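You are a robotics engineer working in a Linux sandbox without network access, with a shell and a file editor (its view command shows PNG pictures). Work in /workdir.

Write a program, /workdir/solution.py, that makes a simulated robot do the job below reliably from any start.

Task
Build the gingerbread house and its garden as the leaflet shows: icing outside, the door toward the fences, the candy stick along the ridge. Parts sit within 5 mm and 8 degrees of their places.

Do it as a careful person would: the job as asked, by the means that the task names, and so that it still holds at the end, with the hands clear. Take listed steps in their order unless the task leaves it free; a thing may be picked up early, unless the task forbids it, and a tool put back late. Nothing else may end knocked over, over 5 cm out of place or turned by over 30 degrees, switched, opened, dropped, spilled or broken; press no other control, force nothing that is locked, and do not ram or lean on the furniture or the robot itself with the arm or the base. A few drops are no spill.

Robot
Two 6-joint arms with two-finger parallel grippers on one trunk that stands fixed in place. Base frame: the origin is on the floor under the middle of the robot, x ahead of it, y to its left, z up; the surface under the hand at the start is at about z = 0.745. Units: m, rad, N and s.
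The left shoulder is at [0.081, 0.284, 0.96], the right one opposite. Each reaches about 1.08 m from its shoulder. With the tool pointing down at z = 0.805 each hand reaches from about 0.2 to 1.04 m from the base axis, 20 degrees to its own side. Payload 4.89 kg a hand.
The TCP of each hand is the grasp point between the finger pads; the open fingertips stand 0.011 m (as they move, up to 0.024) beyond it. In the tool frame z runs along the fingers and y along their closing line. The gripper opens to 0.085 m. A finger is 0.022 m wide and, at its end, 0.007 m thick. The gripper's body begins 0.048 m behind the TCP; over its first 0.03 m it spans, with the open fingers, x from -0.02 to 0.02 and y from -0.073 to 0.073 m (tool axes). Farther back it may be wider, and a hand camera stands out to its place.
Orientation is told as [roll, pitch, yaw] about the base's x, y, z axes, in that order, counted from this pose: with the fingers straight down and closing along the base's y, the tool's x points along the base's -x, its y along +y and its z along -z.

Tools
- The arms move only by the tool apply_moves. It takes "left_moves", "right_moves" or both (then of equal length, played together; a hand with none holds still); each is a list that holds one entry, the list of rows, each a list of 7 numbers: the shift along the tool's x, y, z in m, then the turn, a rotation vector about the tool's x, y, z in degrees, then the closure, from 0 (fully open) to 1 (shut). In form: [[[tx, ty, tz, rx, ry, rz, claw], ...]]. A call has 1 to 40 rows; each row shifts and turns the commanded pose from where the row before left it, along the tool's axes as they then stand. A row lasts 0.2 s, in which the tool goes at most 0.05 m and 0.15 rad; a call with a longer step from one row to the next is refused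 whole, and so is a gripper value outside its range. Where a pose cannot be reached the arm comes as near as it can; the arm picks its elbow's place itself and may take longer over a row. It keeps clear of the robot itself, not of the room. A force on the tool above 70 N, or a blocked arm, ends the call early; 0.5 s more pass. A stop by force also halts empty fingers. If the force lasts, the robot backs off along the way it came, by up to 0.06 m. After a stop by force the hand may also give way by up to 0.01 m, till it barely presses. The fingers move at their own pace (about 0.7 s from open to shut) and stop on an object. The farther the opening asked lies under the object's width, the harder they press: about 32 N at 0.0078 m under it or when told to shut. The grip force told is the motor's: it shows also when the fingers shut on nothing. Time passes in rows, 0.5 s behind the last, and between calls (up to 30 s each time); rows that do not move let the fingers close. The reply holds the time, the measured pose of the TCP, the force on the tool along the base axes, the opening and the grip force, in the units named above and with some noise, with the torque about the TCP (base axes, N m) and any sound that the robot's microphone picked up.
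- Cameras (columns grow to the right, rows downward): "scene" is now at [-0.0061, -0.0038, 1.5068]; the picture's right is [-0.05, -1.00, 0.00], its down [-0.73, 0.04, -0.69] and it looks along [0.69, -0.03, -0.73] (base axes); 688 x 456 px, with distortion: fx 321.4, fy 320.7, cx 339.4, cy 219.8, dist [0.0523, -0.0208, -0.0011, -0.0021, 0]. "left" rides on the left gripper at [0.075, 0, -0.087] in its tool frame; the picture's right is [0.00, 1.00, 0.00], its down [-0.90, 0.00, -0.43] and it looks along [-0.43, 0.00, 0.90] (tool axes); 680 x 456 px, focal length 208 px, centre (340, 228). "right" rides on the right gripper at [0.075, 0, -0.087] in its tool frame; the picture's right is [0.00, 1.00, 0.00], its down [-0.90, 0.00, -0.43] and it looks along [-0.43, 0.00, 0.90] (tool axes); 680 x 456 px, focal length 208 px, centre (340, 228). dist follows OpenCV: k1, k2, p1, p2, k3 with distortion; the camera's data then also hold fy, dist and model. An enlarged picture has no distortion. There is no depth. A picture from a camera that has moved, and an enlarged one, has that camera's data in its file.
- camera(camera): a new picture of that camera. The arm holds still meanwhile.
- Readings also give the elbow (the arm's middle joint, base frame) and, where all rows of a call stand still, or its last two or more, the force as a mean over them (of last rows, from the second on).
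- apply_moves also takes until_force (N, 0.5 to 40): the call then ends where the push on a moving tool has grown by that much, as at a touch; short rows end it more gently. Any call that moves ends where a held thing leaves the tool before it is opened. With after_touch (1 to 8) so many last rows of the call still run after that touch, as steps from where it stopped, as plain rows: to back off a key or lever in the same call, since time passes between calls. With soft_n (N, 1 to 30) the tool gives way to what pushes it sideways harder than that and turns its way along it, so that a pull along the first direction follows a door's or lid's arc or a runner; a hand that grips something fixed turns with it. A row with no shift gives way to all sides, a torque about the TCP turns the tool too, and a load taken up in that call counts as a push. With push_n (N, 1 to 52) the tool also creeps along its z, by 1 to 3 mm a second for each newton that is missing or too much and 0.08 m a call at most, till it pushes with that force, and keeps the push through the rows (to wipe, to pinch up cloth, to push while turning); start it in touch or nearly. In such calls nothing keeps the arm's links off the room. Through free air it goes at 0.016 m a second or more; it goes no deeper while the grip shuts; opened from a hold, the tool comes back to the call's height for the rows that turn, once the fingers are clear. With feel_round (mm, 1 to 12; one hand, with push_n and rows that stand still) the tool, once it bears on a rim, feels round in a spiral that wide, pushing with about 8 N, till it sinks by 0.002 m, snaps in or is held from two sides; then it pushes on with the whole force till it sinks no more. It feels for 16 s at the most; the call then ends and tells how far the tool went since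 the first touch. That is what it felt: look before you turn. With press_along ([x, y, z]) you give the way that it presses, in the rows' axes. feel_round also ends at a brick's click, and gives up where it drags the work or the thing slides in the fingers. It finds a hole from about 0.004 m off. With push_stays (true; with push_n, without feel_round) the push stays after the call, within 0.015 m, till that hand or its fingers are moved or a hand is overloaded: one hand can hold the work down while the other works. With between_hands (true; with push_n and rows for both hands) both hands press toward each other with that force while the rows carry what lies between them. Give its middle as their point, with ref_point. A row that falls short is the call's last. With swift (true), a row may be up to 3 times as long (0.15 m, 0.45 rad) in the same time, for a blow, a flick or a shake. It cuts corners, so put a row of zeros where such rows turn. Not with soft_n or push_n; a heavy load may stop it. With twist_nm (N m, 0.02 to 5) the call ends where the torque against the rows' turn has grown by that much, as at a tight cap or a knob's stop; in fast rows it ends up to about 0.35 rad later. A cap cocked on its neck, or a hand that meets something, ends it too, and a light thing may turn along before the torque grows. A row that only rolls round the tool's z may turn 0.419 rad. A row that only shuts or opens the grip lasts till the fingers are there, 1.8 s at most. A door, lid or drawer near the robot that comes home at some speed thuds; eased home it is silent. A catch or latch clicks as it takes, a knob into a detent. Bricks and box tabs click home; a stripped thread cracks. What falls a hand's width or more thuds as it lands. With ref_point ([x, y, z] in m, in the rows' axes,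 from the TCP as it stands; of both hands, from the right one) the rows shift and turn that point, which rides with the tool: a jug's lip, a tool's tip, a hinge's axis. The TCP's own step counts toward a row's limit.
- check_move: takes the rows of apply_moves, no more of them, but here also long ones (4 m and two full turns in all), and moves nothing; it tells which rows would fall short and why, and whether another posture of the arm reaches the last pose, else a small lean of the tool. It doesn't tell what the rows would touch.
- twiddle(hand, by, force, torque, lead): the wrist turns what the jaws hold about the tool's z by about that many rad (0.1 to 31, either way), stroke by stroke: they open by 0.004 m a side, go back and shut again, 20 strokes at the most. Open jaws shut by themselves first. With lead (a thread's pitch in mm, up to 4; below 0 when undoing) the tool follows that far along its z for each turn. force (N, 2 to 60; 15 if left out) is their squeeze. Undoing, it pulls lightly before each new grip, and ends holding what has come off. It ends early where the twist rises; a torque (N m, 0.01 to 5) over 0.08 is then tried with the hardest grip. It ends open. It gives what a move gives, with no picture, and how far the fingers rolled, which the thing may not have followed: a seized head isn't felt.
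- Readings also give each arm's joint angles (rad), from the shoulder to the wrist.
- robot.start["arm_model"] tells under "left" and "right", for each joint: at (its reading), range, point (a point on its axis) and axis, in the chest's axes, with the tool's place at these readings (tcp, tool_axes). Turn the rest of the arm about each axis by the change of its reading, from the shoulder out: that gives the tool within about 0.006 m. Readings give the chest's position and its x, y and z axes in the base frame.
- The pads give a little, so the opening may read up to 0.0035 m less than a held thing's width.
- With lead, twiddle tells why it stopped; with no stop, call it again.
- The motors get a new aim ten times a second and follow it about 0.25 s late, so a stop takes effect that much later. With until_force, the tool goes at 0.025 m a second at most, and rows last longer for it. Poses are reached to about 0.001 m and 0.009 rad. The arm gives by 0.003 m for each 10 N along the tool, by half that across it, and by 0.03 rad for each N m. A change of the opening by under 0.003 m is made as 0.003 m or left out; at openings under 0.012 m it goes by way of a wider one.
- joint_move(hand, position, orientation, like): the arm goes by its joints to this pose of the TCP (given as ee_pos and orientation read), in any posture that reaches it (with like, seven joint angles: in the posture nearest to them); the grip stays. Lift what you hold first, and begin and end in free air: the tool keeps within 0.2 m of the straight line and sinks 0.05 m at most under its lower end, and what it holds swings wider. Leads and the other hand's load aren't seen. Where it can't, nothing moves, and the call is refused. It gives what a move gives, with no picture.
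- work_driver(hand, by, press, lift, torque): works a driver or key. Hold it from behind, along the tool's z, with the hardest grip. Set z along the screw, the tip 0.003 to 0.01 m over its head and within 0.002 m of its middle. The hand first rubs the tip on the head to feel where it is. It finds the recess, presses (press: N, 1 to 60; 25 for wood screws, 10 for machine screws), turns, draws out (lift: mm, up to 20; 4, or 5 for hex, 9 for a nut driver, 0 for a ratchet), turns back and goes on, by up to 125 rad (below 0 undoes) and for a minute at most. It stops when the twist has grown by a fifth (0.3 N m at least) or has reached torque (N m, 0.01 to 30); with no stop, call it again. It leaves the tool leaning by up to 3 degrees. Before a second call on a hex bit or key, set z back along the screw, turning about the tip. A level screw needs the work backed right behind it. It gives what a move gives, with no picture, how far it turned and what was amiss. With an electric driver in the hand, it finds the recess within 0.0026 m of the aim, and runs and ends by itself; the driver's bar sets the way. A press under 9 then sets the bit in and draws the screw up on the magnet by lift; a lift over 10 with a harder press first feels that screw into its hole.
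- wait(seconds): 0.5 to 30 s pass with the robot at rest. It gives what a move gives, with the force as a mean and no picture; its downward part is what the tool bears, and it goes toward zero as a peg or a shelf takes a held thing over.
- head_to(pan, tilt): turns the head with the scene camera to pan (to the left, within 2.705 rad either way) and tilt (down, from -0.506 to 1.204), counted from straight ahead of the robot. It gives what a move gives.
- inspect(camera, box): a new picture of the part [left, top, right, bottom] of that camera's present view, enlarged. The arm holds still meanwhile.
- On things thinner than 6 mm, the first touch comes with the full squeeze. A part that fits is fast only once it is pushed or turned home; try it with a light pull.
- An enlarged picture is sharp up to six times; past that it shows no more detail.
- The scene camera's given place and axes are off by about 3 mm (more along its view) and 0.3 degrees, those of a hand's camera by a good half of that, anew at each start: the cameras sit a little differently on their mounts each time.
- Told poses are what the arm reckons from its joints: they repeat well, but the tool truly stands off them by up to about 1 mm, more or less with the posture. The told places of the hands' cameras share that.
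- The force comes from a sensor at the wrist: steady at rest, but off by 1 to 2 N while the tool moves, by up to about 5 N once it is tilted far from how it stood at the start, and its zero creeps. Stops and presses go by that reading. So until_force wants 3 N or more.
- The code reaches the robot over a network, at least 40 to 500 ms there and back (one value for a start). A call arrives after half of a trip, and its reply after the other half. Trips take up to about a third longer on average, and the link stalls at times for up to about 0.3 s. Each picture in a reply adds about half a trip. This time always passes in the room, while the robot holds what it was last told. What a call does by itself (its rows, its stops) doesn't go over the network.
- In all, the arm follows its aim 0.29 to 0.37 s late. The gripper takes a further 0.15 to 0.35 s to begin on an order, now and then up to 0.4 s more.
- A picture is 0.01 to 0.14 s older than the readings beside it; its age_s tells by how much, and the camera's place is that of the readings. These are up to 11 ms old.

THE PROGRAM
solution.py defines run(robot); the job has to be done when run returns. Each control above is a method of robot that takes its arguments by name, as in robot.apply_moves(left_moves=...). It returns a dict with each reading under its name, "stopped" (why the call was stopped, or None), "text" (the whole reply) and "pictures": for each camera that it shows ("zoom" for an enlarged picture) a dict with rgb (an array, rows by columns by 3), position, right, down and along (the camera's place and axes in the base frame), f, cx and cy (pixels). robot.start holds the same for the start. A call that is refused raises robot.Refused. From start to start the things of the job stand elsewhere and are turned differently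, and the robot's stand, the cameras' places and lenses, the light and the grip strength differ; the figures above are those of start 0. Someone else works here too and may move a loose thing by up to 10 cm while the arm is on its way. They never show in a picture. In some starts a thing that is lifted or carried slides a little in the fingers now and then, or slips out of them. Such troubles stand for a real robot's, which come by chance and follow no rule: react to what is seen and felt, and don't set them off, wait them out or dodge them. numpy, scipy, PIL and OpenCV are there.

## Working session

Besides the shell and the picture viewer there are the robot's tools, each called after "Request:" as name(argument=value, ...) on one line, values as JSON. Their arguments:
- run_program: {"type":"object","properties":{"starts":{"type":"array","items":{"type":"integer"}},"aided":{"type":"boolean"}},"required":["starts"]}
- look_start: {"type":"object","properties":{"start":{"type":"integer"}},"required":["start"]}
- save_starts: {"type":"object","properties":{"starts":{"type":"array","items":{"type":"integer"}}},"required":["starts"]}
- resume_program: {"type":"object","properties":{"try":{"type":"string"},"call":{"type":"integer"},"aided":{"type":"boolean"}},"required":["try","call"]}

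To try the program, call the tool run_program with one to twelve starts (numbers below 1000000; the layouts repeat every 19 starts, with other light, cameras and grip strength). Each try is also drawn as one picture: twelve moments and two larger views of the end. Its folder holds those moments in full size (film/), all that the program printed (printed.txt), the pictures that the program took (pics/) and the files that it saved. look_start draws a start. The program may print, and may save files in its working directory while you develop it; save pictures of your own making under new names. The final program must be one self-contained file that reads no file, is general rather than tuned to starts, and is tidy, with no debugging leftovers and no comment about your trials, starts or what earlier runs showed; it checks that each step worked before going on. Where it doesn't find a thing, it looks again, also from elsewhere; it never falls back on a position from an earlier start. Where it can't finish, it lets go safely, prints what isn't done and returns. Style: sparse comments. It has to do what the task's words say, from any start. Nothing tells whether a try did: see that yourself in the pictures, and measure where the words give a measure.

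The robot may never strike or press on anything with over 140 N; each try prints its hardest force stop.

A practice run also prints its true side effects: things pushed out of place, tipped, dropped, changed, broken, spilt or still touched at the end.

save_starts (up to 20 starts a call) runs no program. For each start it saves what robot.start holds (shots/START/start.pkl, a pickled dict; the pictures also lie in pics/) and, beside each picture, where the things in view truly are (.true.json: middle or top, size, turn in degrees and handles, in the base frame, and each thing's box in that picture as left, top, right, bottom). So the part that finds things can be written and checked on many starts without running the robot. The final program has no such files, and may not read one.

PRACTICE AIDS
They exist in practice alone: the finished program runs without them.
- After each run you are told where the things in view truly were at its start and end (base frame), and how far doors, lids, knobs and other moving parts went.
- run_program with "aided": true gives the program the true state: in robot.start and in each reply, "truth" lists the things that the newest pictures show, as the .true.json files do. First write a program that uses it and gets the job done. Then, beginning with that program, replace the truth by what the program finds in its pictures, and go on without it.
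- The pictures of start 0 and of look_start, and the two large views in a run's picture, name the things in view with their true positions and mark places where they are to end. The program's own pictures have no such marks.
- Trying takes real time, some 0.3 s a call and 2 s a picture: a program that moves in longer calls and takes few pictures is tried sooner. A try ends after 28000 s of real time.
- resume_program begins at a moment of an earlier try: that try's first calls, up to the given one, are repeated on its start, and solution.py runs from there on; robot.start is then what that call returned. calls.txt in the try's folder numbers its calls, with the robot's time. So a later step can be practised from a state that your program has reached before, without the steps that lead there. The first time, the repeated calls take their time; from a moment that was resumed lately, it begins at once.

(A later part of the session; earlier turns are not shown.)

```bash
cd /workdir; cat dev/src/c_vision.py dev/src/d_arm.py
```

```text
# ---------------------------------------------------------------- fitting shapes to pictures

def slack(mm, deg):
    """Expected error of a pose: along and about its three axes."""
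    return np.r_[np.broadcast_to(mm, 3) * MM, np.broadcast_to(deg, 3) * DEG]


class View:
    """One picture, with the parts of the robot that stood in its way."""

    def __init__(self, picture, camera):
        axes = np.array([picture["right"], picture["down"], picture["along"]]).T
        self.told = frame(Rotation.from_matrix(axes).as_matrix(), picture["position"] - camera.offset)
        self.camera, self.pose, self.error = camera, self.told @ camera.pose, slack(0.25, 0.04)
        self.f, self.centre = picture["f"], np.array([picture["cx"], picture["cy"]]) - 0.5
        self.rgb = cv2.GaussianBlur(np.asarray(picture["rgb"], np.float32) / camera.cast, (0, 0), 0.8)
        self.size = np.array(self.rgb.shape[1::-1])
        self.hands, self.balls, self.closed = [], np.zeros((0, 4)), {}

    def project(self, points):
        q = carry(inv(self.pose), points)
        return self.centre + self.f * q[..., :2] / np.maximum(q[..., 2:], 1e-3)

    def rays(self, uv):
        uv = np.asarray(uv, float)
        return unit(np.append((uv - self.centre) / self.f, np.ones_like(uv[..., :1]), -1)) @ self.pose[:3, :3].T

    def at_height(self, uv, z):
        d, eye = self.rays(uv), self.pose[:3, 3]
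        return eye + d * (z - eye[2]) / np.minimum(d[..., 2:], -1e-3)

    def shows(self, uv, margin=2):
        return ((uv > margin) & (uv < self.size - 1 - margin)).all(-1)

    def colours(self, uv):
        grid = np.asarray(uv, np.float32).reshape(len(uv), -1, 2)
        found = cv2.remap(self.rgb, grid, None, cv2.INTER_LINEAR, borderMode=cv2.BORDER_REPLICATE)
        return found.reshape(*uv.shape[:-1], 3)

    def pixels_per_mm(self, point):
        return self.f * MM / np.linalg.norm(point - self.pose[:3, 3])

    def gingerbread(self, point):
        """The picture's brownness, with the icing of things as far off as the point filled in."""
        size = 2 * int(np.clip(3.5 * self.pixels_per_mm(point), 2, 12)) + 1
        if size not in self.closed:
            self.closed[size] = cv2.morphologyEx(brownness(self.rgb).astype(np.float32), cv2.MORPH_CLOSE, disc(size))
        return self.closed[size]

    def covered_by(self, bodies):
        covered = np.zeros(self.rgb.shape[:2], np.uint8)
        for body in [*bodies, *self.hands]:
            tris = carry(body.pose, body.shape.tris)
            tris = tris[(carry(inv(self.pose), tris)[..., 2] > 0.01).all(1)]
            for triangle in self.project(tris).round().astype(np.int32):
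                cv2.fillConvexPoly(covered, triangle, 1)
        return cv2.dilate(covered, np.ones((5, 5))) > 0

    def sees(self, points, blockers):
        eye = self.pose[:3, 3]
        seen = self.shows(self.project(points), 3) & ((points - eye) @ self.pose[:3, 2] > 0.02)
        seen[seen] = ~hidden(eye, points[seen], [*blockers, *self.hands], self.balls)
        return seen


def disc(pixels):
    return cv2.getStructuringElement(cv2.MORPH_ELLIPSE, (int(pixels) | 1,) * 2)


def brownness(rgb):
    """1 for gingerbread, -0.6 for the table, whose brown is paler but deepens in the shade, -1 for all else."""
    r, g, b = np.moveaxis(np.log(rgb + 4), -1, 0)
    depth = r - g + 0.15 * (np.maximum(r, 4.4) - 5.1)
    return np.where((r - g > 0.2) & (r - g < 0.95) & (g - b > 0.25), np.clip((depth - 0.35) / 0.05, -0.6, 1), -1)


def has_colour(rgb, colour):
    r, g, b = np.moveaxis(np.log(rgb + 4), -1, 0)
    rg, gb = r - g, g - b
    if colour == "red":
        return (rg > 0.62) & (gb < 0.28)
    if colour == "green":
        return (rg < -0.22) & (gb > 0.18)
    if colour == "brown":
        return brownness(rgb) > 0
    if colour == "pink":
        return (rg > 0.17) & (gb < 0.3 * rg) & (r > np.log(70))
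    if colour == "blue":
        return (rg + gb < 0) & (rg > -0.3)
    return (abs(rg) < 0.17) & (abs(gb) < 0.19) & (g > np.log(70))


class Body:
    """A shape at a pose, with the error that the pose may have about a pivot in its own frame."""

    def __init__(self, shape, pose, error=slack(0, 0), pivot=None):
        self.shape, self.pose, self.error = shape, pose, error
        self.pivot = np.eye(4) if pivot is None else pivot
        self.score, self.count, self.spread = 0.0, 0, error

    @property
    def middle(self):
        return carry(self.pose, self.shape.middle)

    @property
    def corners(self):
        return carry(self.pose, self.shape.corners)


def hidden(eye, points, bodies, balls=np.zeros((0, 4))):
    rays = points - eye
    ranges, centres = np.linalg.norm(rays, axis=1), balls[:, :3] - eye
    nearest = np.clip(unit(rays) @ centres.T, 0, ranges[:, None])[..., None] * unit(rays)[:, None]
    out = (np.linalg.norm(nearest - centres, axis=2) < balls[:, 3]).any(1)
    for body in bodies:
        middle = body.middle - eye
        near = np.flatnonzero(~out & (np.linalg.norm(np.cross(rays, middle), axis=1) < body.shape.radius * ranges))
        if len(near):
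            tris = carry(body.pose, body.shape.tris) - eye
            tris = tris[np.einsum("ij,ij->i", body.shape.facing @ body.pose[:3, :3].T, tris[:, 0]) < -1e-5]
            tris = tris[abs(np.linalg.det(tris)) > 1e-14]
            w = np.einsum("nk,tkj->jnt", rays[near], np.linalg.inv(tris), optimize=True)
            out[near] = ((w.min(0) >= 0) & (w.sum(0) > 1 + 0.8 * MM / ranges[near, None])).any(1)
    return out


def edge_samples(view, body, blockers, spacing):
    """Points on the body's edges that the view shows, their normals in the picture, and tones."""
    eye = carry(inv(body.pose), view.pose[:3, 3])
    a, b, n1, n2, inward, tone, flags = body.shape.edges.transpose(1, 0, 2)
    sight = unit(eye - (a + b) / 2)
    f1, f2 = (n1 * sight).sum(1), (n2 * sight).sum(1)
    outline = f1 * f2 < 0
    crease = (np.minimum(f1, f2) > 0.12) & (flags[:, :2].any(1))
    ends = np.stack([carry(body.pose, a), carry(body.pose, b)])
    length = np.linalg.norm(np.diff(view.project(ends), axis=0)[0], axis=1)
    ahead = (carry(inv(view.pose), ends)[..., 2] > 0.02).all(0)
    count = np.where((outline | crease) & ahead & (length > 2.5), np.clip(length / spacing, 1, 80).round(), 0)
    e = np.repeat(np.arange(len(a)), count.astype(int))
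    t = (np.arange(len(e)) - np.searchsorted(e, e) + 0.5) / count[e]
    local = a[e] + t[:, None] * (b - a)[e]
    keep = view.sees(carry(body.pose, local), blockers)
    e, local = e[keep], local[keep]

    # A rounded edge shows where the line of sight grazes it, or at the middle of its rounding.
    out = unit(n1 + n2)[e]
    graze = unit(np.cross((b - a)[e], eye - local))
    graze *= np.sign((graze * out).sum(1))[:, None]
    depth = 1 / np.maximum((out * n1[e]).sum(1), 0.7)
    local = local + flags[e, 2:] * (np.where(outline[e, None], graze, out) - out * depth[:, None])

    uv = view.project(carry(body.pose, local))
    along = unit(view.project(carry(body.pose, local + 1e-4 * unit(b - a)[e])) - uv)
    normal = np.c_[-along[:, 1], along[:, 0]]
    side = view.project(carry(body.pose, local + 1e-4 * unit(inward[e]))) - uv
    normal *= np.where((normal * side).sum(1) < 0, -1, 1)[:, None]
    return carry(body.pose, local), uv, normal, tone[e] * (outline[e] | (flags[e, 0] > 0))[:, None]


def edge_strength(view, uv, normal, tone, reach):
    """How strongly the picture changes across each sample's edge, from -reach to reach pixels."""
    steps = np.arange(-reach - 1, reach + 2)[None, :, None]
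    along = np.c_[normal[:, 1], -normal[:, 0]][:, None]
    lanes = [view.colours(uv[:, None] + steps * normal[:, None] + k * along) for k in (-1.5, 0, 1.5)]
    profile = sum(lanes) / 3
    change = (profile[:, 2:] - profile[:, :-2]) / 2
    strength = np.linalg.norm(change, axis=2)
    strength -= 0.7 * np.linalg.norm(lanes[2] - lanes[0], axis=2)[:, 1:-1] / 3
    agree = (unit(change) * unit(tone)[:, None]).sum(2)
    strength *= np.where(tone.any(1)[:, None], np.clip(0.4 + 3 * agree, 0, 1), 1)
    return np.maximum(strength, 0)


def edge_peaks(strength):
    """Offsets and weights (0 to 1) of the local maxima; the weight is 0 where there is none."""
    lo, mid, hi = strength[:, :-2], strength[:, 1:-1], strength[:, 2:]
    curve = np.minimum(lo - 2 * mid + hi, -1e-6)
    offset = np.arange(mid.shape[1]) - mid.shape[1] // 2 + np.clip((lo - hi) / (2 * curve), -0.5, 0.5)
    return offset, ((mid >= lo) & (mid > hi)) * np.clip((mid - 1.5) / (mid + 6), 0, 1)


def pixel_rates(view, points, normal, pivot):
    """Pixels along the normals per unit twist of the points about the pivot."""
    q = carry(inv(view.pose), points)
    g = np.c_[normal, -(normal * q[:, :2]).sum(1) / q[:, 2]] * (view.f / q[:, 2:])
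    g = g @ view.pose[:3, :3].T @ pivot[:3, :3]
    return np.c_[g, np.cross(carry(inv(pivot), points), g)]


def moved(pose, pivot, twist):
    return pivot @ to_pose(twist) @ inv(pivot) @ pose


def search(views, body, blockers):
    """The twist within the body's error at which its edges meet the pictures' edges best."""
    tables = []
    for view in views:
        points, uv, normal, tone = edge_samples(view, body, [body, *blockers], 7)
        if len(uv) > 5:
            pick = np.linspace(0, len(uv) - 1, min(len(uv), 350)).astype(int)
            rates = pixel_rates(view, points[pick], normal[pick], body.pose @ body.pivot) * body.error
            span = np.percentile(np.linalg.norm(rates, axis=1), 80)
            reach = int(np.clip(2.5 * span, 4, 90))
            weights = edge_peaks(edge_strength(view, uv[pick], normal[pick], tone[pick], reach + 1))[1]
            tables.append((rates, np.pad(weights, ((0, 0), (1, 1))), span))
    if not tables:
        return np.zeros(6)
    rng = np.random.default_rng(0)
    tries = rng.normal(size=(4000, 6))
    for scale in (0.3, 0.2, 0.12, 0.07, 0.04):
        score, total = 0, 0
        for rates, weights, span in tables:
            width = max(1, int(round(span * scale)))
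            table = sum(maximum_filter1d(weights, 2 * w + 1, axis=1) for w in (width, width // 2))
            table[:, [0, -1]] = table.mean()
            index = np.clip((tries @ rates.T).round().astype(int) + table.shape[1] // 2, 0, table.shape[1] - 1)
            score = score + table[np.arange(len(table)), index].sum(1)
            total += len(table)
        best = tries[np.argsort(0.004 * (tries ** 2).sum(1) - score / total)[:60]]
        tries = np.vstack([best, np.repeat(best, 25, 0) + scale * rng.normal(size=(1500, 6))])
    return best[0] * body.error


def refine(views, bodies, blockers=(), cameras=(), start=(), widths=(2.5, 1.6, 1.0, 0.8)):
    """Moves the bodies, the views and the cameras' mounts, each within its error, till the edges agree."""
    things = [*bodies, *cameras, *views]
    span = {thing: slice(6 * k, 6 * k + 6) for k, thing in enumerate(things)}
    starts = {thing: thing.pose for thing in things}
    pivots = {**starts, **{body: body.pose @ body.pivot for body in bodies}}
    error = np.concatenate([thing.error for thing in things]) + 1e-9
    x = np.r_[start, np.zeros(len(error) - len(start))]
    info = np.diag(error ** -2)

    def place():
        for thing in things:
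            thing.pose = moved(starts[thing], pivots[thing], x[span[thing]])
        for view in views:
            if view.camera in cameras:
                view.pose = view.pose @ to_pose(x[span[view.camera]])

    for width in widths:
        place()
        rows = []
        for view in views:
            for k, body in enumerate(bodies):
                points, uv, normal, tone = edge_samples(view, body, [*bodies, *blockers], 5)
                if len(uv):
                    rates = np.zeros((len(uv), len(x)))
                    rates[:, span[body]] = pixel_rates(view, points, normal, pivots[body])
                    rates[:, span[view]] = -pixel_rates(view, points, normal, pivots[view])
                    if view.camera in cameras:
                        rates[:, span[view.camera]] = rates[:, span[view]]
                    grain = np.hypot(0.8, 0.2 * MM * view.f / np.linalg.norm(points - view.pose[:3, 3], axis=1))
                    peaks = edge_peaks(edge_strength(view, uv, normal, tone, int(5 * width) + 2))
                    rows.append((rates, *peaks, grain, np.full(len(uv), k)))
        if not rows:
            break
        rates, offset, weight, grain, owner = (np.concatenate(column) for column in zip(*rows))
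        step = np.zeros(len(x))
        for _ in range(8):
            miss = (offset - (rates @ step)[:, None]) / grain[:, None]
            match = weight * np.exp(-0.5 * (miss / width) ** 2)
            pick = np.arange(len(match)), match.argmax(1)
            w = match[pick] / (2 * grain) ** 2
            info = rates.T @ (rates * w[:, None]) + np.diag(error ** -2)
            pull = rates.T @ (w * offset[pick]) - x / error ** 2
            step = error * np.linalg.solve(info * np.outer(error, error), pull * error)
        x += step
        agree = (weight > 0.12) & (abs(miss) < 1.3)
        for k, body in enumerate(bodies):
            body.count = int((owner == k).sum())
            body.score = agree[owner == k].any(1).sum() / max(body.count, 8)
    place()
    spread = error * np.sqrt(np.diag(np.linalg.inv(info * np.outer(error, error))))
    for body in bodies:
        body.spread = spread[span[body]]


def locate(views, body, blockers=()):
    """Fits one body, leaving the views where they are."""
    fixed = [copy(view) for view in views]
    for view in fixed:
        view.error = slack(0.1, 0.015)
    refine(fixed, [body], blockers, start=search(views, body, blockers))
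    return body


def colour_match(views, body, blockers=()):
    """The share of the body's visible surface that has its colour, averaged over its colours."""
    local, owner = body.shape.surface
    pick = np.random.default_rng(0).permutation(len(local))[:900]
    points, owner = carry(body.pose, local[pick]), owner[pick]
    facing, colours = body.shape.facing[owner] @ body.pose[:3, :3].T, body.shape.colours[owner]
    hits = {}
    for view in views:
        seen = (facing * unit(view.pose[:3, 3] - points)).sum(1) > 0.25
        seen[seen] = view.sees(points[seen], [body, *blockers])
        for colour in set(colours[seen]):
            uv = view.project(points[seen & (colours == colour)])
            if colour == "brown":
                found = view.gingerbread(body.middle)[tuple(uv.round().astype(int).T[::-1])] > -0.2
            else:
                found = has_colour(view.colours(uv), colour)
            hits.setdefault(colour, []).extend(found)
    shares = [np.mean(found) for found in hits.values() if len(found) > 3]
    return np.mean(shares) if shares else 0.0


def silhouette_poses(views, shape, point, known, ground):
    """Poses near a point, turned any way, in which a shape covers most of the gingerbread that is not known."""
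    rng = np.random.default_rng(0)
    layers = []
    for view in views:
        layer = view.gingerbread(point) * ~view.covered_by(known)
        layers.append(np.pad(cv2.GaussianBlur(layer, (0, 0), view.pixels_per_mm(point)), 1))

    def worth(turns, middles, samples):
        local, owner = shape.surface
        pick, R = rng.permutation(len(local))[:samples], turns.as_matrix()
        points = (local[pick] - shape.middle) @ R.transpose(0, 2, 1) + middles[:, None]
        sunk = np.clip((ground(points) - points[..., 2]) / (3 * MM), 0, 1)
        total = -0.5 * sunk.mean(1)
        for view, layer in zip(views, layers):
            u, v = np.clip(view.project(points).round().astype(int) + 1, 0, view.size + 1).transpose(2, 0, 1)
            shown = np.maximum(unit(view.pose[:3, 3] - point) @ R @ shape.facing[owner[pick]].T, 0)
            total += (layer[v, u] * shown * (1 - sunk)).mean(1) / len(views)
        return total

    turns, middles = Rotation.random(8000, random_state=0), point + rng.normal(size=(8000, 3)) * 0.01
    values = worth(turns, middles, 120)
    for scale in 0.8 ** np.arange(12):
        parent = np.repeat(np.argsort(-values)[:int(16 + 90 * scale ** 2)], 30)
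        steps = rng.normal(size=(len(parent), 6)) * slack(4, 10) * scale
        steps[::30] = 0
        turns, middles = Rotation.from_rotvec(steps[:, 3:]) * turns[parent], middles[parent] + steps[:, :3]
        values = worth(turns, middles, int(120 / scale ** 0.7))
        best = values.reshape(-1, 30).argmax(1) + np.arange(0, len(parent), 30)
        turns, middles, values = turns[best], middles[best], values[best]
    return [frame(R, middle) @ shift(-shape.middle) for R, middle in zip(turns.as_matrix(), middles)]


class Camera:
    """Its pose is the correction from where the camera is told to be to where it is.

    A hand's camera is told with an offset from its hand that stays the same in the base frame.
    """

    def __init__(self, robot, name, picture, arms):
        self.robot, self.name, self.arms = robot, name, arms
        self.arm = next((arm for arm in arms if arm.name == name), None)
        self.pose, self.cast = np.eye(4), np.ones(3, np.float32)
        self.error = slack((2, 2, 2.5), 0.2) if self.arm else slack((3, 3, 5), 0.3)
        self.offset = picture["position"] - carry(self.arm.pose, LENS) if self.arm else np.zeros(3)
        self.whole = View(picture, self)
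        self.mount = inv(self.arm.pose) @ self.whole.told if self.arm else None

    def balance(self, views, base):
        """Scales the colours so that the base's top is the same white for every camera."""
        top = carry(base.pose, np.mgrid[-0.11:0.11:0.01, -0.09:0.09:0.01, 0.01:0.011].reshape(3, -1).T)
        rgb = np.vstack([view.colours(view.project(top))[view.sees(top, [])] for view in views])
        cast = np.percentile(rgb, 65, axis=0).astype(np.float32) / 215
        self.cast = self.cast * cast
        for view in views:
            view.rgb /= cast

    def look(self, points):
        """An enlarged picture that takes in the points."""
        if self.arm:
            self.whole.pose = self.arm.pose @ self.mount
        size = self.whole.size
        uv = np.clip(self.whole.project(points), 0, size)
        half = np.clip(max(np.ptp(uv, axis=0) / size) * 0.53, 1 / 12, 0.5) * size
        centre = np.clip((uv.min(0) + uv.max(0)) / 2, half, size - half)
        box = [int(round(side)) for side in (*(centre - half), *(centre + half))]
        picture = self.robot.inspect(camera=self.name, box=box)["pictures"]["zoom"]
        view = View(picture, self)
        view.hands = [Body(gripper_shape(round(arm.width / 0.004) * 0.004, arm is not self.arm), arm.pose)
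                      for arm in self.arms]
        view.balls = np.vstack([arm.balls(arm.pose) for arm in self.arms if arm is not self.arm])
        return view


# ---------------------------------------------------------------- an arm

UPPER_ARM, FOREARM, WRIST_ASIDE, WRIST_LINK, HAND = 0.425, 0.392, 0.134, 0.1, 0.242
STRETCH, SPIN, OPEN = 0.811, 2.98, 0.085


class Trouble(Exception):
    """A step did not go as planned."""


class Mishap(Trouble):
    """A step failed that may work when it is done another way."""


class Arm:
    """A posture is the wrist's place, then its pitch, its sideways bend and its spin."""

    def __init__(self, robot, name):
        self.robot, self.name = robot, name
        self.side = 1 if name == "left" else -1
        self.shoulder = np.array([0.06, 0.42 * self.side, 0.96])
        self.home = at(490, 440 * self.side, 1100, 26 * self.side) @ turn(X, -32 * DEG * self.side) @ DOWN
        self.read(robot.start)
        self.opening, self.load, self.grasp, self.hold = OPEN, None, None, None

    def read(self, reply):
        angles, position = reply[self.name + "_orientation"], reply[self.name + "_ee_pos"]
        self.pose = frame(Rotation.from_euler("xyz", angles).as_matrix(), position) @ DOWN
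        self.width = reply[self.name + "_grip_width"]
        self.squeeze = reply[self.name + "_grip_force"]
        self.force = np.array(reply.get(self.name + "_mean force", reply[self.name + "_ft_force"]))

    def axes(self, wrist):
        x, y, _ = wrist - self.shoulder
        pan = np.arctan2(y, x) + self.side * np.arcsin(min(WRIST_ASIDE / np.hypot(x, y), 1))
        return np.array([np.cos(pan), np.sin(pan), 0]), np.array([-np.sin(pan), np.cos(pan), 0])

    def posture(self, T):
        x, z = T[:3, 0], T[:3, 2]
        wrist = T[:3, 3] - HAND * z
        out, across = self.axes(wrist)
        link = unit(np.cross(z, across))
        return np.r_[wrist, np.arctan2(-link[2], link @ out), np.arccos(np.clip(z @ across, -1, 1)),
                     np.arctan2(x @ np.cross(link, z), -x @ link)]

    def pose_of(self, q):
        out, across = self.axes(q[:3])
        link = np.cos(q[3]) * out - np.sin(q[3]) * Z
        z = np.cos(q[4]) * across + np.sin(q[4]) * np.cross(across, link)
        x = np.sin(q[5]) * np.cross(link, z) - np.cos(q[5]) * link
        return frame(np.c_[x, np.cross(z, x), z], q[:3] + HAND * z)

    def span(self, q):
        """From the shoulder to the forearm's end: outward and upward."""
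        v = q[:3] - self.shoulder
        return np.array([v @ self.axes(q[:3])[0] - WRIST_LINK * np.cos(q[3]), v[2] + WRIST_LINK * np.sin(q[3])])

    def spare(self, T):
        """Reach to spare at a pose; negative where the arm cannot take it."""
        q = self.posture(T)
        span = self.span(q)
        if abs(q[5]) > SPIN or not 0.3 < q[4] < 2.8 or not -2.0 < q[3] < 1.1 or span[0] < 0.2:
            return -1.0
        return STRETCH - np.linalg.norm(span)

    def drawn_in(self, q, spare=0.002):
        """The posture, moved toward the shoulder as far as the reach asks."""
        q = q.copy()
        for _ in range(3):
            out, up = self.span(q)
            excess = out - np.sqrt(max((STRETCH - spare) ** 2 - up ** 2, 0.1))
            q[:3] -= max(excess, 0) * unit((q[:3] - self.shoulder) * (1, 1, 0))
        return q

    def balls(self, T):
        """Centres and radii of balls that fill the arm from its elbow to its hand."""
        q = self.posture(T)
        out, across = self.axes(q[:3])
        inward, span = -self.side * across, self.span(q)
        reach = min(np.linalg.norm(span), STRETCH)
        lean = np.arctan2(*span) - np.arccos((UPPER_ARM ** 2 + reach ** 2 - FOREARM ** 2) / (2 * UPPER_ARM * reach))
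        elbow = self.shoulder + UPPER_ARM * (np.sin(lean) * out + np.cos(lean) * Z)
        end = self.shoulder + span[0] * out + span[1] * Z
        knee = end + WRIST_ASIDE * inward
        link, z = unit(q[:3] - knee), T[:3, 2]
        links = [(elbow, end, 14), (end - 0.03 * inward, knee, 6), (knee - 0.03 * link, q[:3], 5),
                 (q[:3] - 0.03 * z, q[:3] + 0.08 * z, 5)]
        centres = np.vstack([np.linspace(a, b, count) for a, b, count in links])
        return np.c_[centres, np.full(len(centres), 0.05)]

    def follow(self, poses, **options):
        """Plays the poses as rows; tells whether a stop ended them early."""
        claw = float(np.clip(1 - self.opening / OPEN, 0, 1))
        for k in range(0, len(poses), 40):
            way = [self.pose] + poses[k:k + 40]
            steps = [to_twist(inv(a) @ b) for a, b in zip(way, way[1:])]
            rows = [[*map(float, d[:3]), *map(float, d[3:] / DEG), claw] for d in steps]
            reply = self.robot.apply_moves(**{self.name + "_moves": [rows]}, **options)
            self.read(reply)
            log(self, reply, options)  # DEV
            if reply["stopped"]:
                return True
            distance, angle = gap(way[-1], self.pose)
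            if any("out of reach" in key for key in reply) or distance > 0.012 or angle > 0.05:
                raise Mishap("the arm fell short")
        return False

    def go(self, T, step=0.04, **options):
        return self.follow(line(self.pose, T, step), **options)

    def lower(self, T, point, step, up=Z, **options):
        """Brings a point of the tool over its place at pose T, and down to it; small turns would jolt it."""
        way = carry(T, point) - carry(self.pose, point)
        down = (way @ up) * up
        across = int(np.linalg.norm(way - down) / 0.004) + 1
        n = max(int(np.linalg.norm(down) / step) + 1, across)
        shifts = [(way - down) * min(k / across, 1) + down * min(k / n, 1) for k in range(1, n + 4)]
        return self.follow([shift(by) @ self.pose for by in shifts], **options)

    def rise(self, height, step=0.004, up=Z):
        return self.go(self.pose_of(self.drawn_in(self.posture(shift(up * height) @ self.pose), 0)), step)

    def turn_to(self, T, within=0.009):
        if gap(self.pose, T)[1] > within:
            self.go(T, 0.008, until_force=5)

    def grip(self, opening):
        self.opening = opening
        self.follow([self.pose])

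    def pinch(self, grasp):
        """Closes on a part. The full squeeze crushes a biscuit, so the fingers feel their way onto it."""
        if grasp.squeeze:
            return self.grip(grasp.squeeze)
        self.grip(grasp.width + 0.2 * MM)
        for k in range(12):
            closed = self.width
            least = grasp.width - 0.5 * MM if k < 8 and closed > grasp.width - 0.55 * MM else 0
            self.grip(min(closed + 4 * MM, OPEN))
            self.grip(max(closed - (0.75 + 0.07 * k) * MM, least))
            if self.squeeze > min(1.6, 2 - 0.12 * k) or self.width < grasp.width - 3.6 * MM:
                return

    def release(self):
        self.load = self.hold = None
        self.grip(self.grasp.release)

    def holds(self):
        if self.squeeze < 0.7:
            self.read(self.robot.wait(seconds=0.5))
        return self.squeeze >= 0.7

    def sweep(self, postures):
        """Poses along straight lines between postures, short enough for rows."""
        poses = []
        for a, b in zip(postures, postures[1:]):
            fine = [self.pose_of(a + (b - a) * t) for t in np.linspace(0, 1, 7)]
            worst = np.max([gap(A, B) for A, B in zip(fine, fine[1:])], axis=0) * 6
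            n = int(np.ceil(max(worst / (0.042, 0.13)) - 0.02))
            poses += [self.pose_of(a + (b - a) * k / n) for k in range(1, n + 1)]
        return poses
```

```bash
cd /workdir; cat dev/src/e_world.py
```

```text
# ---------------------------------------------------------------- what stands where

CELL = 4 * MM
GRID = np.stack(np.meshgrid(np.arange(0.3, 1.15, CELL), np.arange(-0.8, 0.7, CELL)), -1)
COUNTS = {kind: sum(kind == other for other, _ in SLOTS["base"]) for kind, _ in SLOTS["base"]}
ICED = {"gable": (26, 14, 80), "side": (34, 14, 50), "roof": (30, -58, 58)}
HEAD_OVER_HEELS = at(0, 0, 55) @ turn(Y, np.pi)

# The colours that give loose parts away; for each, the least width of a blob and its least and most area in mm.
GIVEAWAYS = [("roof", "green"), ("lollipop", "red"), ("candy", "pink")] + [(kind, "brown") for kind in (*OUTLINES, "roof")]
BLOBS = {"red": (2.5, 90, 700), "green": (2.5, 70, 600), "pink": (1, 40, 700), "brown": (4, 200, 12000)}


def plan_view(views, z):
    points = np.dstack([GRID, np.full(GRID.shape[:2], z)])
    rgb = np.zeros(points.shape, np.float32)
    for view in views:
        uv = view.project(points)
        rgb[view.shows(uv)] = view.colours(uv)[view.shows(uv)]
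    return rgb


def matches(layer, patches, yaws, count):
    """The best places of a pattern of rectangles (x0, x1, y0, y1, weight) in a plan view."""
    half = int(max(np.hypot(max(-x0, x1), max(-y0, y1)) for x0, x1, y0, y1, _ in patches) * MM / CELL)
    padded = np.pad(layer.astype(np.float32), half)
    cells = np.stack(np.meshgrid(*[np.arange(-half, half + 1) * CELL / MM] * 2), -1)
    scores = []
    for yaw in yaws:
        x, y = np.moveaxis(cells @ turn(Z, yaw * DEG)[:2, :2], -1, 0)
        pattern = np.zeros(x.shape, np.float32)
        for x0, x1, y0, y1, weight in patches:
            pattern[(x > x0) & (x < x1) & (y > y0) & (y < y1)] = weight
        scores.append(cv2.matchTemplate(padded, pattern / pattern[pattern > 0].sum(), cv2.TM_CCORR))
    best, which, found = np.max(scores, 0), np.argmax(scores, 0), []
    for _ in range(count):
        k = np.unravel_index(best.argmax(), best.shape)
        found.append(shift(*GRID[k], FLOOR) @ turn(Z, yaws[which[k]] * DEG))
        best[np.linalg.norm(GRID - GRID[k], axis=2) < 0.2] = -np.inf
    return found


def around(centre, radius, low, high):
    return np.array([(centre[0] + x, centre[1] + y, z) for x in (-radius, radius) for y in (-radius, radius)
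                     for z in (low, high)])


def level(T):
    return shift(*T[:2, 3], FLOOR) @ turn(Z, yaw_of(T))


def likenesses(kind, pose):
    """The poses in which a part looks the same as at this one."""
    yaws = {"lollipop": range(0, 360, 15), "gable": (0,), "side": (0,)}.get(kind, (0, 180))
    rolls = (0, -25, 25) if kind == "candy" else (0,)
    return [pose @ at(0, 0, 0, yaw) @ turn(Y, roll * DEG) for yaw in yaws for roll in rolls]


class Part(Body):
    """Its board is the one that it stands in; its goal is the leaflet's place that it fills."""

    def __init__(self, kind, pose, board=None):
        super().__init__(SHAPES[kind], pose)
        self.kind, self.board, self.goal = kind, board, None
        self.mark, self.match, self.studied, self.plain = None, 0.0, False, kind in ICED

    def expect(self, mm, deg):
        """Sets the error of the pose about the part's middle; round parts have none about their axis."""
        self.error = slack(mm, deg) * {"lollipop": (1, 1, 1, 1, 1, 0), "candy": (1, 1, 1, 1, 0, 1)}.get(self.kind, 1)
        self.pivot = shift(0, 0, HEAD_AT) if self.kind == "lollipop" else shift(self.shape.middle)
        return self

    def fit(self, views, blockers):
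        locate(views, self, blockers)
        self.match = colour_match(views, self, blockers)
        return self.score + self.match

    def refit(self, views, blockers, errors):
        """Fits within ever wider errors; a wider one has to do clearly better."""
        start, best = self.pose, None
        for error in errors:
            trial = copy(self)
            trial.pose, trial.error = start, error
            trial.fit(views, blockers)
            note('     try', fmt(inv(start) @ trial.pose), round(trial.score, 2), round(trial.match, 2), trial.count)  # DEV
            if best is None or trial.score + trial.match / 3 > best.score + best.match / 3 + 0.04:
                best = trial
        vars(self).update(vars(best))
        return self.seen

    def fit_slot(self, views, blockers):
        """Fits a part that sits in its slot, or has been knocked askew in it."""
        if self.kind in ("roof", "candy"):
            errors = [((0.7, 3, 0.7), 0.8), ((1.5, 9, 1.2), 2)]
        elif self.kind == "lollipop":
            errors = [((0.5, 0.35, 0.2), 2)]
        else:
            errors = [((0.5, 0.35, 0.2), (1.2, 0.3, 0.5)), ((0.8, 0.7, 0.4), (6, 2, 1.5))]
        errors = [self.expect(*error).error for error in errors]
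        if self.kind not in ("roof", "candy"):
            self.pivot = shift(0, 0, 0.005)
        return self.refit(views, blockers, errors)

    @property
    def seen(self):
        return bool(self.score > 0.72 and self.count > 40 or self.score > 0.45 and self.score + self.match > 1.05)

    def sits_at(self, pose):
        if self.kind in ("lollipop", "candy"):
            axis = 2 if self.kind == "lollipop" else 1
            angle = np.arccos(min(abs(pose[:3, axis] @ self.pose[:3, axis]), 1))
        else:
            angle = min(gap(self.pose, T)[1] for T in likenesses(self.kind, pose))
        return np.linalg.norm(carry(pose, self.shape.middle) - self.middle) < 3.3 * MM and angle < 6 * DEG

    def read_icing(self, views, blockers):
        """Turns the pose to have the icing upright on the right face, and tells the door from the window."""
        (width, low, high), plate = ICED[self.kind], plate_of(self.kind)
        x, z = np.mgrid[-width:width, low:high].reshape(2, -1)
        faces = {}
        for y in (-4, 4):
            points = carry(self.pose @ plate, np.c_[x, np.full(len(x), y), z] * MM)
            shown = [(view, view.sees(points, [self, *blockers])) for view in views
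                     if y * unit(view.pose[:3, 3] - self.middle) @ (self.pose @ plate)[:3, 1] > 1]
            if sum(seen.sum() for _, seen in shown) > 0.35 * len(x):
                rgb = np.vstack([view.colours(view.project(points))[seen] for view, seen in shown])
                icing = rgb[:, 2] > 1.6 * np.median(rgb[:, 2]) + 8
                faces[y] = icing.mean(), rgb, np.concatenate([z[seen] for _, seen in shown])[icing]
                note('icing', self.kind, y, len(rgb), round(faces[y][0], 3), has_colour(rgb, "red").sum(), has_colour(rgb, "green").sum(), icing.any() and round(faces[y][2].mean(), 1))  # DEV
        if not faces:
            return
        y = max(faces, key=lambda y: faces[y][0])
        share, rgb, heights = faces[y]
        if (y > 0) == (share > 0.1):
            self.pose = self.pose @ plate @ at(0, 0, 0, 180) @ inv(plate)
        self.plain = share <= 0.1
        if self.kind == "side":
            self.mark = "windows"
            if not self.plain and heights.mean() < 27.5:
                self.pose = self.pose @ HEAD_OVER_HEELS
        elif self.kind == "gable" and not self.plain:
            red, green = (has_colour(rgb, colour).sum() for colour in ("red", "green"))
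            self.mark = "door" if red > green + 3 else "window" if green > red + 3 else None
            self.plain = not self.mark


class World:
    def __init__(self):
        self.boards, self.leaflet, self.parts, self.last_seen, self.dismissed = {}, None, [], {}, []

    def others(self, part=None):
        return [body for body in (*self.parts, *self.boards.values()) if body is not part]

    def missing(self, kind):
        return COUNTS[kind] - sum(part.kind == kind for part in self.parts)

    def forget(self, part):
        self.parts.remove(part)
        self.last_seen[part.kind] = part.pose

    def strays(self):
        """The parts that are on the base but not in their places."""
        base = self.boards["base"]
        return [part for part in self.parts
                if not part.goal and (abs(carry(inv(base.pose), part.middle)) < base.shape.half + Z).all()]

    def unfilled(self, steps=STEPS):
        return [goal for goal in chain(*steps) if all(part.goal is not goal for part in self.parts)]

    def open_goals(self):
        """What is left of the first step that is not done."""
        return next(filter(None, (self.unfilled([step]) for step in STEPS)), [])

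    def move_board(self, board, before):
        for part in self.parts:
            if part.board is board:
                part.pose = board.pose @ inv(before) @ part.pose

    def track(self, views, board, mm, watching=()):
        """Refits a board near its known place, and sets the watching views by it; tells whether it is there."""
        before, blockers = board.pose, self.others(board)
        trial = Body(board.shape, level(before), slack((mm, mm, 0.5), (0.1, 0.1, mm * 0.3)))
        score = locate(views, trial, blockers).score
        for view in watching:
            seen = locate([view], Body(board.shape, trial.pose, slack((3, 3, 0.7), (0.05, 0.05, 0.2))), blockers)
            view.pose = trial.pose @ inv(seen.pose) @ view.pose
        refine([*views, *watching], [trial], blockers, widths=(1.6, 1.0, 0.8))
        note('  board', fmt(inv(before) @ trial.pose), round(trial.score, 2), trial.count, *[fmt(inv(v.told @ v.camera.pose) @ v.pose)[[0, 1, 3, 4]] for v in watching])  # DEV
        there = max(score, trial.score) > 0.66
        if there:
            board.pose = trial.pose
            self.move_board(board, before)
        return there

    def find_boards(self, views, names):
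        rgb = plan_view(views, FLOOR + 0.004)
        bright = rgb[..., 1] > 0.75 * np.percentile(rgb[..., 1], 98.5)
        white, blue = has_colour(rgb, "white"), has_colour(rgb, "blue") & ~bright
        for name in names:
            if name == "base":
                pattern = [(-145, 145, -120, 120, -1.5), (-127, 127, -102, 102, 1)]
                places = matches(white & bright, pattern, np.arange(0, 180, 3), 4)
            else:
                pattern = [(-145, 145, -150, 150, -1.5), (-127, 127, -132, 132, 1)]
                places = matches(blue, pattern + [(*rail, -1) for rail in RAILS[name]], np.arange(0, 360, 3), 3)
            fits = [Body(SHAPES[name], T @ at(0, 0, 0, yaw), slack((6, 6, 3 * (not self.parts)), (0, 0, 1.5)))
                    for T in places for yaw in (0, 180)]
            board = self.boards.get(name)
            standing = [(part.shape, inv(board.pose) @ part.pose) for part in self.parts if board and part.board is board]
            if not self.parts and name != "base":
                standing = [(SHAPES[kind], place) for kind, place in SLOTS[name] if kind in OUTLINES]
            for fit in fits:
                locate(views[1:], fit, [Body(shape, fit.pose @ place) for shape, place in standing])
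            best = max(fits, key=lambda fit: fit.score * min(fit.count / 200, 1))
            note('board', name, fmt(best.pose), np.array([f.score for f in fits]))  # DEV
            if best.score < 0.55:
                raise Trouble(f"the {name} was not found")
            board = self.boards.setdefault(name, best)
            before, board.pose = board.pose, best.pose
            self.move_board(board, before)
        white &= self.ground(np.dstack([GRID, np.zeros(white.shape)])) == TABLE
        place, = matches(white, [(-240, 240, -25, 50, -1), (-215, 215, 0, 50, 1)], np.arange(-135, -44, 3), 1)
        leaflet = locate(views[:1], Body(SHAPES["leaflet"], place, slack((10, 8, 0), (0, 0, 2))), self.parts)
        note('leaflet', fmt(leaflet.pose), leaflet.score)  # DEV
        if not self.leaflet or leaflet.score > min(self.leaflet.score, 0.55):
            self.leaflet = leaflet

    def spots(self, views, colour):
        """Blobs of a colour that no known part accounts for, the largest first."""
        (thinnest, least, most), found = BLOBS[colour], []
        for view in views:
            scale = view.pixels_per_mm(view.at_height(view.centre, TABLE))
            mask = (has_colour(view.rgb, colour) & ~view.covered_by([*self.parts, self.leaflet])).astype(np.uint8)
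            mask = cv2.morphologyEx(mask, cv2.MORPH_OPEN, disc(thinnest * scale))
            count, labels = cv2.connectedComponents(cv2.dilate(mask, disc((22 if colour == "pink" else 10) * scale)))
            for label in range(1, count):
                pixels = np.argwhere((labels == label) & (mask > 0))[:, ::-1]
                area, point = len(pixels) / scale ** 2, view.at_height(pixels.mean(0), FLOOR + 0.01)
                point = view.at_height(pixels.mean(0), self.ground(point[None])[0] + (0.016 if colour == "green" else 0.01))
                if least < area < most and 0.44 < point[0] < 1.05 and abs(point[1]) < 0.7:
                    found.append((area, view, point))
        return [(view, point) for _, view, point in sorted(found, key=lambda spot: -spot[0])]

    def ground(self, points):
        """The height of the table, or of a board on it, under each point."""
        height = np.full(points.shape[:-1], TABLE)
        for board in self.boards.values():
            local = carry(inv(board.pose), points)
            for place, half in board.shape.boxes if (abs(local[..., :2]) < 0.14).all(-1).any() else ():
                over = (abs(local[..., 0] - place[0, 3]) < half[0]) & (abs(local[..., 1] - place[1, 3]) < half[1])
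                height[over] = np.maximum(height[over], FLOOR + place[2, 3] + half[2])
        return height

    def guesses(self, kind, colour, views, point, known):
        """Poses that a loose part may have whose blob is at a point."""
        if colour == "brown":
            poses, error = silhouette_poses(views, SHAPES[kind], point, known, self.ground), (1.5, 3)
        else:
            lying, error = {
                "lollipop": (turn(Y, 94 * DEG) @ shift(0, 0, -HEAD_AT), (2.5, 7)),
                "roof": (at(0, 0, -16), ((2, 2, 1.5), (2, 2, 4))),
                "candy": (np.eye(4), ((3, 14, 4), (4, 0, 5)))}[kind]
            pitches = (0, -30, -60, 25) if kind == "lollipop" and len(views) > 1 else (0,)
            yaws = range(0, 360, 20) if kind == "lollipop" else range(0, 180, 10)
            poses = [shift(point) @ turn(Z, yaw * DEG) @ turn(Y, pitch * DEG) @ lying for yaw in yaws for pitch in pitches]
        return [Part(kind, pose).expect(*error) for pose in poses]

    def likeliest(self, guesses, views, blockers):
        """The guess that fits best without sinking into what it lies on."""
        def worth(part):
            return part.fit(views, blockers) - np.mean(self.ground(part.corners) - part.corners[:, 2] > 0.006)

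        return max(guesses, key=worth)

    def rethink(self, part, views):
        """Fits a part afresh that has been fitted poorly."""
        colour = {"lollipop": "red", "candy": "pink"}.get(part.kind, "brown")
        known, blockers = [other for other in self.parts if other is not part], self.others(part)
        guesses = self.guesses(part.kind, colour, views, (part.pose @ part.pivot)[:3, 3], known)
        best = self.likeliest(guesses, views, blockers)
        best.refit(views, blockers, [best.expect(*error).error for error in ((1, 1.5), (3.5, 6))])
        note('  rethink', part.kind, round(part.score, 2), round(part.match, 2), '->', round(best.score, 2), round(best.match, 2), fmt(inv(part.pose) @ best.pose))  # DEV
        if best.score + best.match > part.score + part.match + 0.05:
            part.pose, part.score, part.match, part.count = best.pose, best.score, best.match, best.count
            part.plain = part.kind in ICED

    def review(self, views, held):
        """Forgets the parts that are gone, and notices what has shifted on top of the house."""
        self.dismissed = []
        for part in [part for part in self.parts if part not in held]:
            trial, on_top = Part(part.kind, part.pose), part.goal and part.kind in ("roof", "candy")
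            errors = [trial.expect(*error).error for error in ((1, 1), (4, 5))[:2 if on_top else 1]]
            trial.refit(views, self.others(part), errors)
            note('still', part.kind, round(trial.score, 2), round(trial.match, 2), trial.count)  # DEV
            part.studied = part.studied and not part.plain
            if trial.count > 25 and (trial.score + trial.match < 0.6 if part.goal else not trial.seen):
                self.forget(part)
            elif on_top and trial.seen and not trial.sits_at(part.pose):
                part.pose, part.board, part.studied = trial.pose, None, False

    def find_parts(self, views):
        """Adds the parts that the views show and that are not known yet: in slots, then loose ones."""
        for name in ("rack", "tray", "base"):
            board = self.boards[name]
            guesses = [Part(kind, board.pose @ place, board) for kind, place in SLOTS[name] + LEDGES * (name == "base")
                       if all(gap(part.pose, board.pose @ place)[0] > 0.01 for part in self.parts)]
            for part in sorted(guesses, key=lambda part: part.middle[0]):
                if self.missing(part.kind) > 0:
                    part.fit_slot(views, self.others())
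                    note('slot', name, part.kind, round(part.score, 2), round(part.match, 2), part.count)  # DEV
                    self.parts += [part] * part.seen
        for kind, colour in GIVEAWAYS:
            tried = []
            for view, point in self.spots(views, colour) if self.missing(kind) > 0 else ():
                if (self.missing(kind) > 0 and len(tried) < (5 if colour == "brown" else 12)
                        and all(np.linalg.norm(point - other) > 0.02 for other in tried * (colour == "brown"))
                        and not hidden(view.pose[:3, 3], point[None], self.parts)[0]):
                    tried.append(point)
                    used = views if colour == "brown" else [view]
                    best = self.likeliest(self.guesses(kind, colour, used, point, self.parts), used, self.others())
                    best.expect(1.5, 3).fit(views, self.others())
                    note('loose', kind, colour, point / MM, best.middle / MM, best.pose[:3, 2], round(best.score, 2), round(best.match, 2), best.count)  # DEV
                    known = any(other.kind == kind and other.sits_at(best.pose) for other in self.dismissed)
                    if best.seen and not known and (colour != "brown" or best.score > 0.58):
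                        self.parts.append(best)
        self.sort_out(views)

    def sort_out(self, views):
        """Reads the walls' icing, and notes which of the leaflet's places are filled."""
        for part in self.parts:
            if part.plain:
                part.read_icing(views, self.others(part))
            if part.plain and part.kind == "side":
                before = self.last_seen.get("side", part.pose)
                part.pose = max(part.pose, part.pose @ HEAD_OVER_HEELS, key=lambda T: T[2, 2] + T[:3, 0] @ before[:3, 0] / 2)
        for part in self.parts:
            if part.kind == "gable" and part.plain:
                taken = [other.mark for other in self.parts if other.kind == "gable" and not other.plain]
                part.mark = {"door": "window", "window": "door"}[taken[0]] if taken else None
            part.goal = next((goal for step in STEPS for goal in step if goal[:2] == (part.kind, part.mark)
                              and part.sits_at(self.boards["base"].pose @ goal[2])), None)
```

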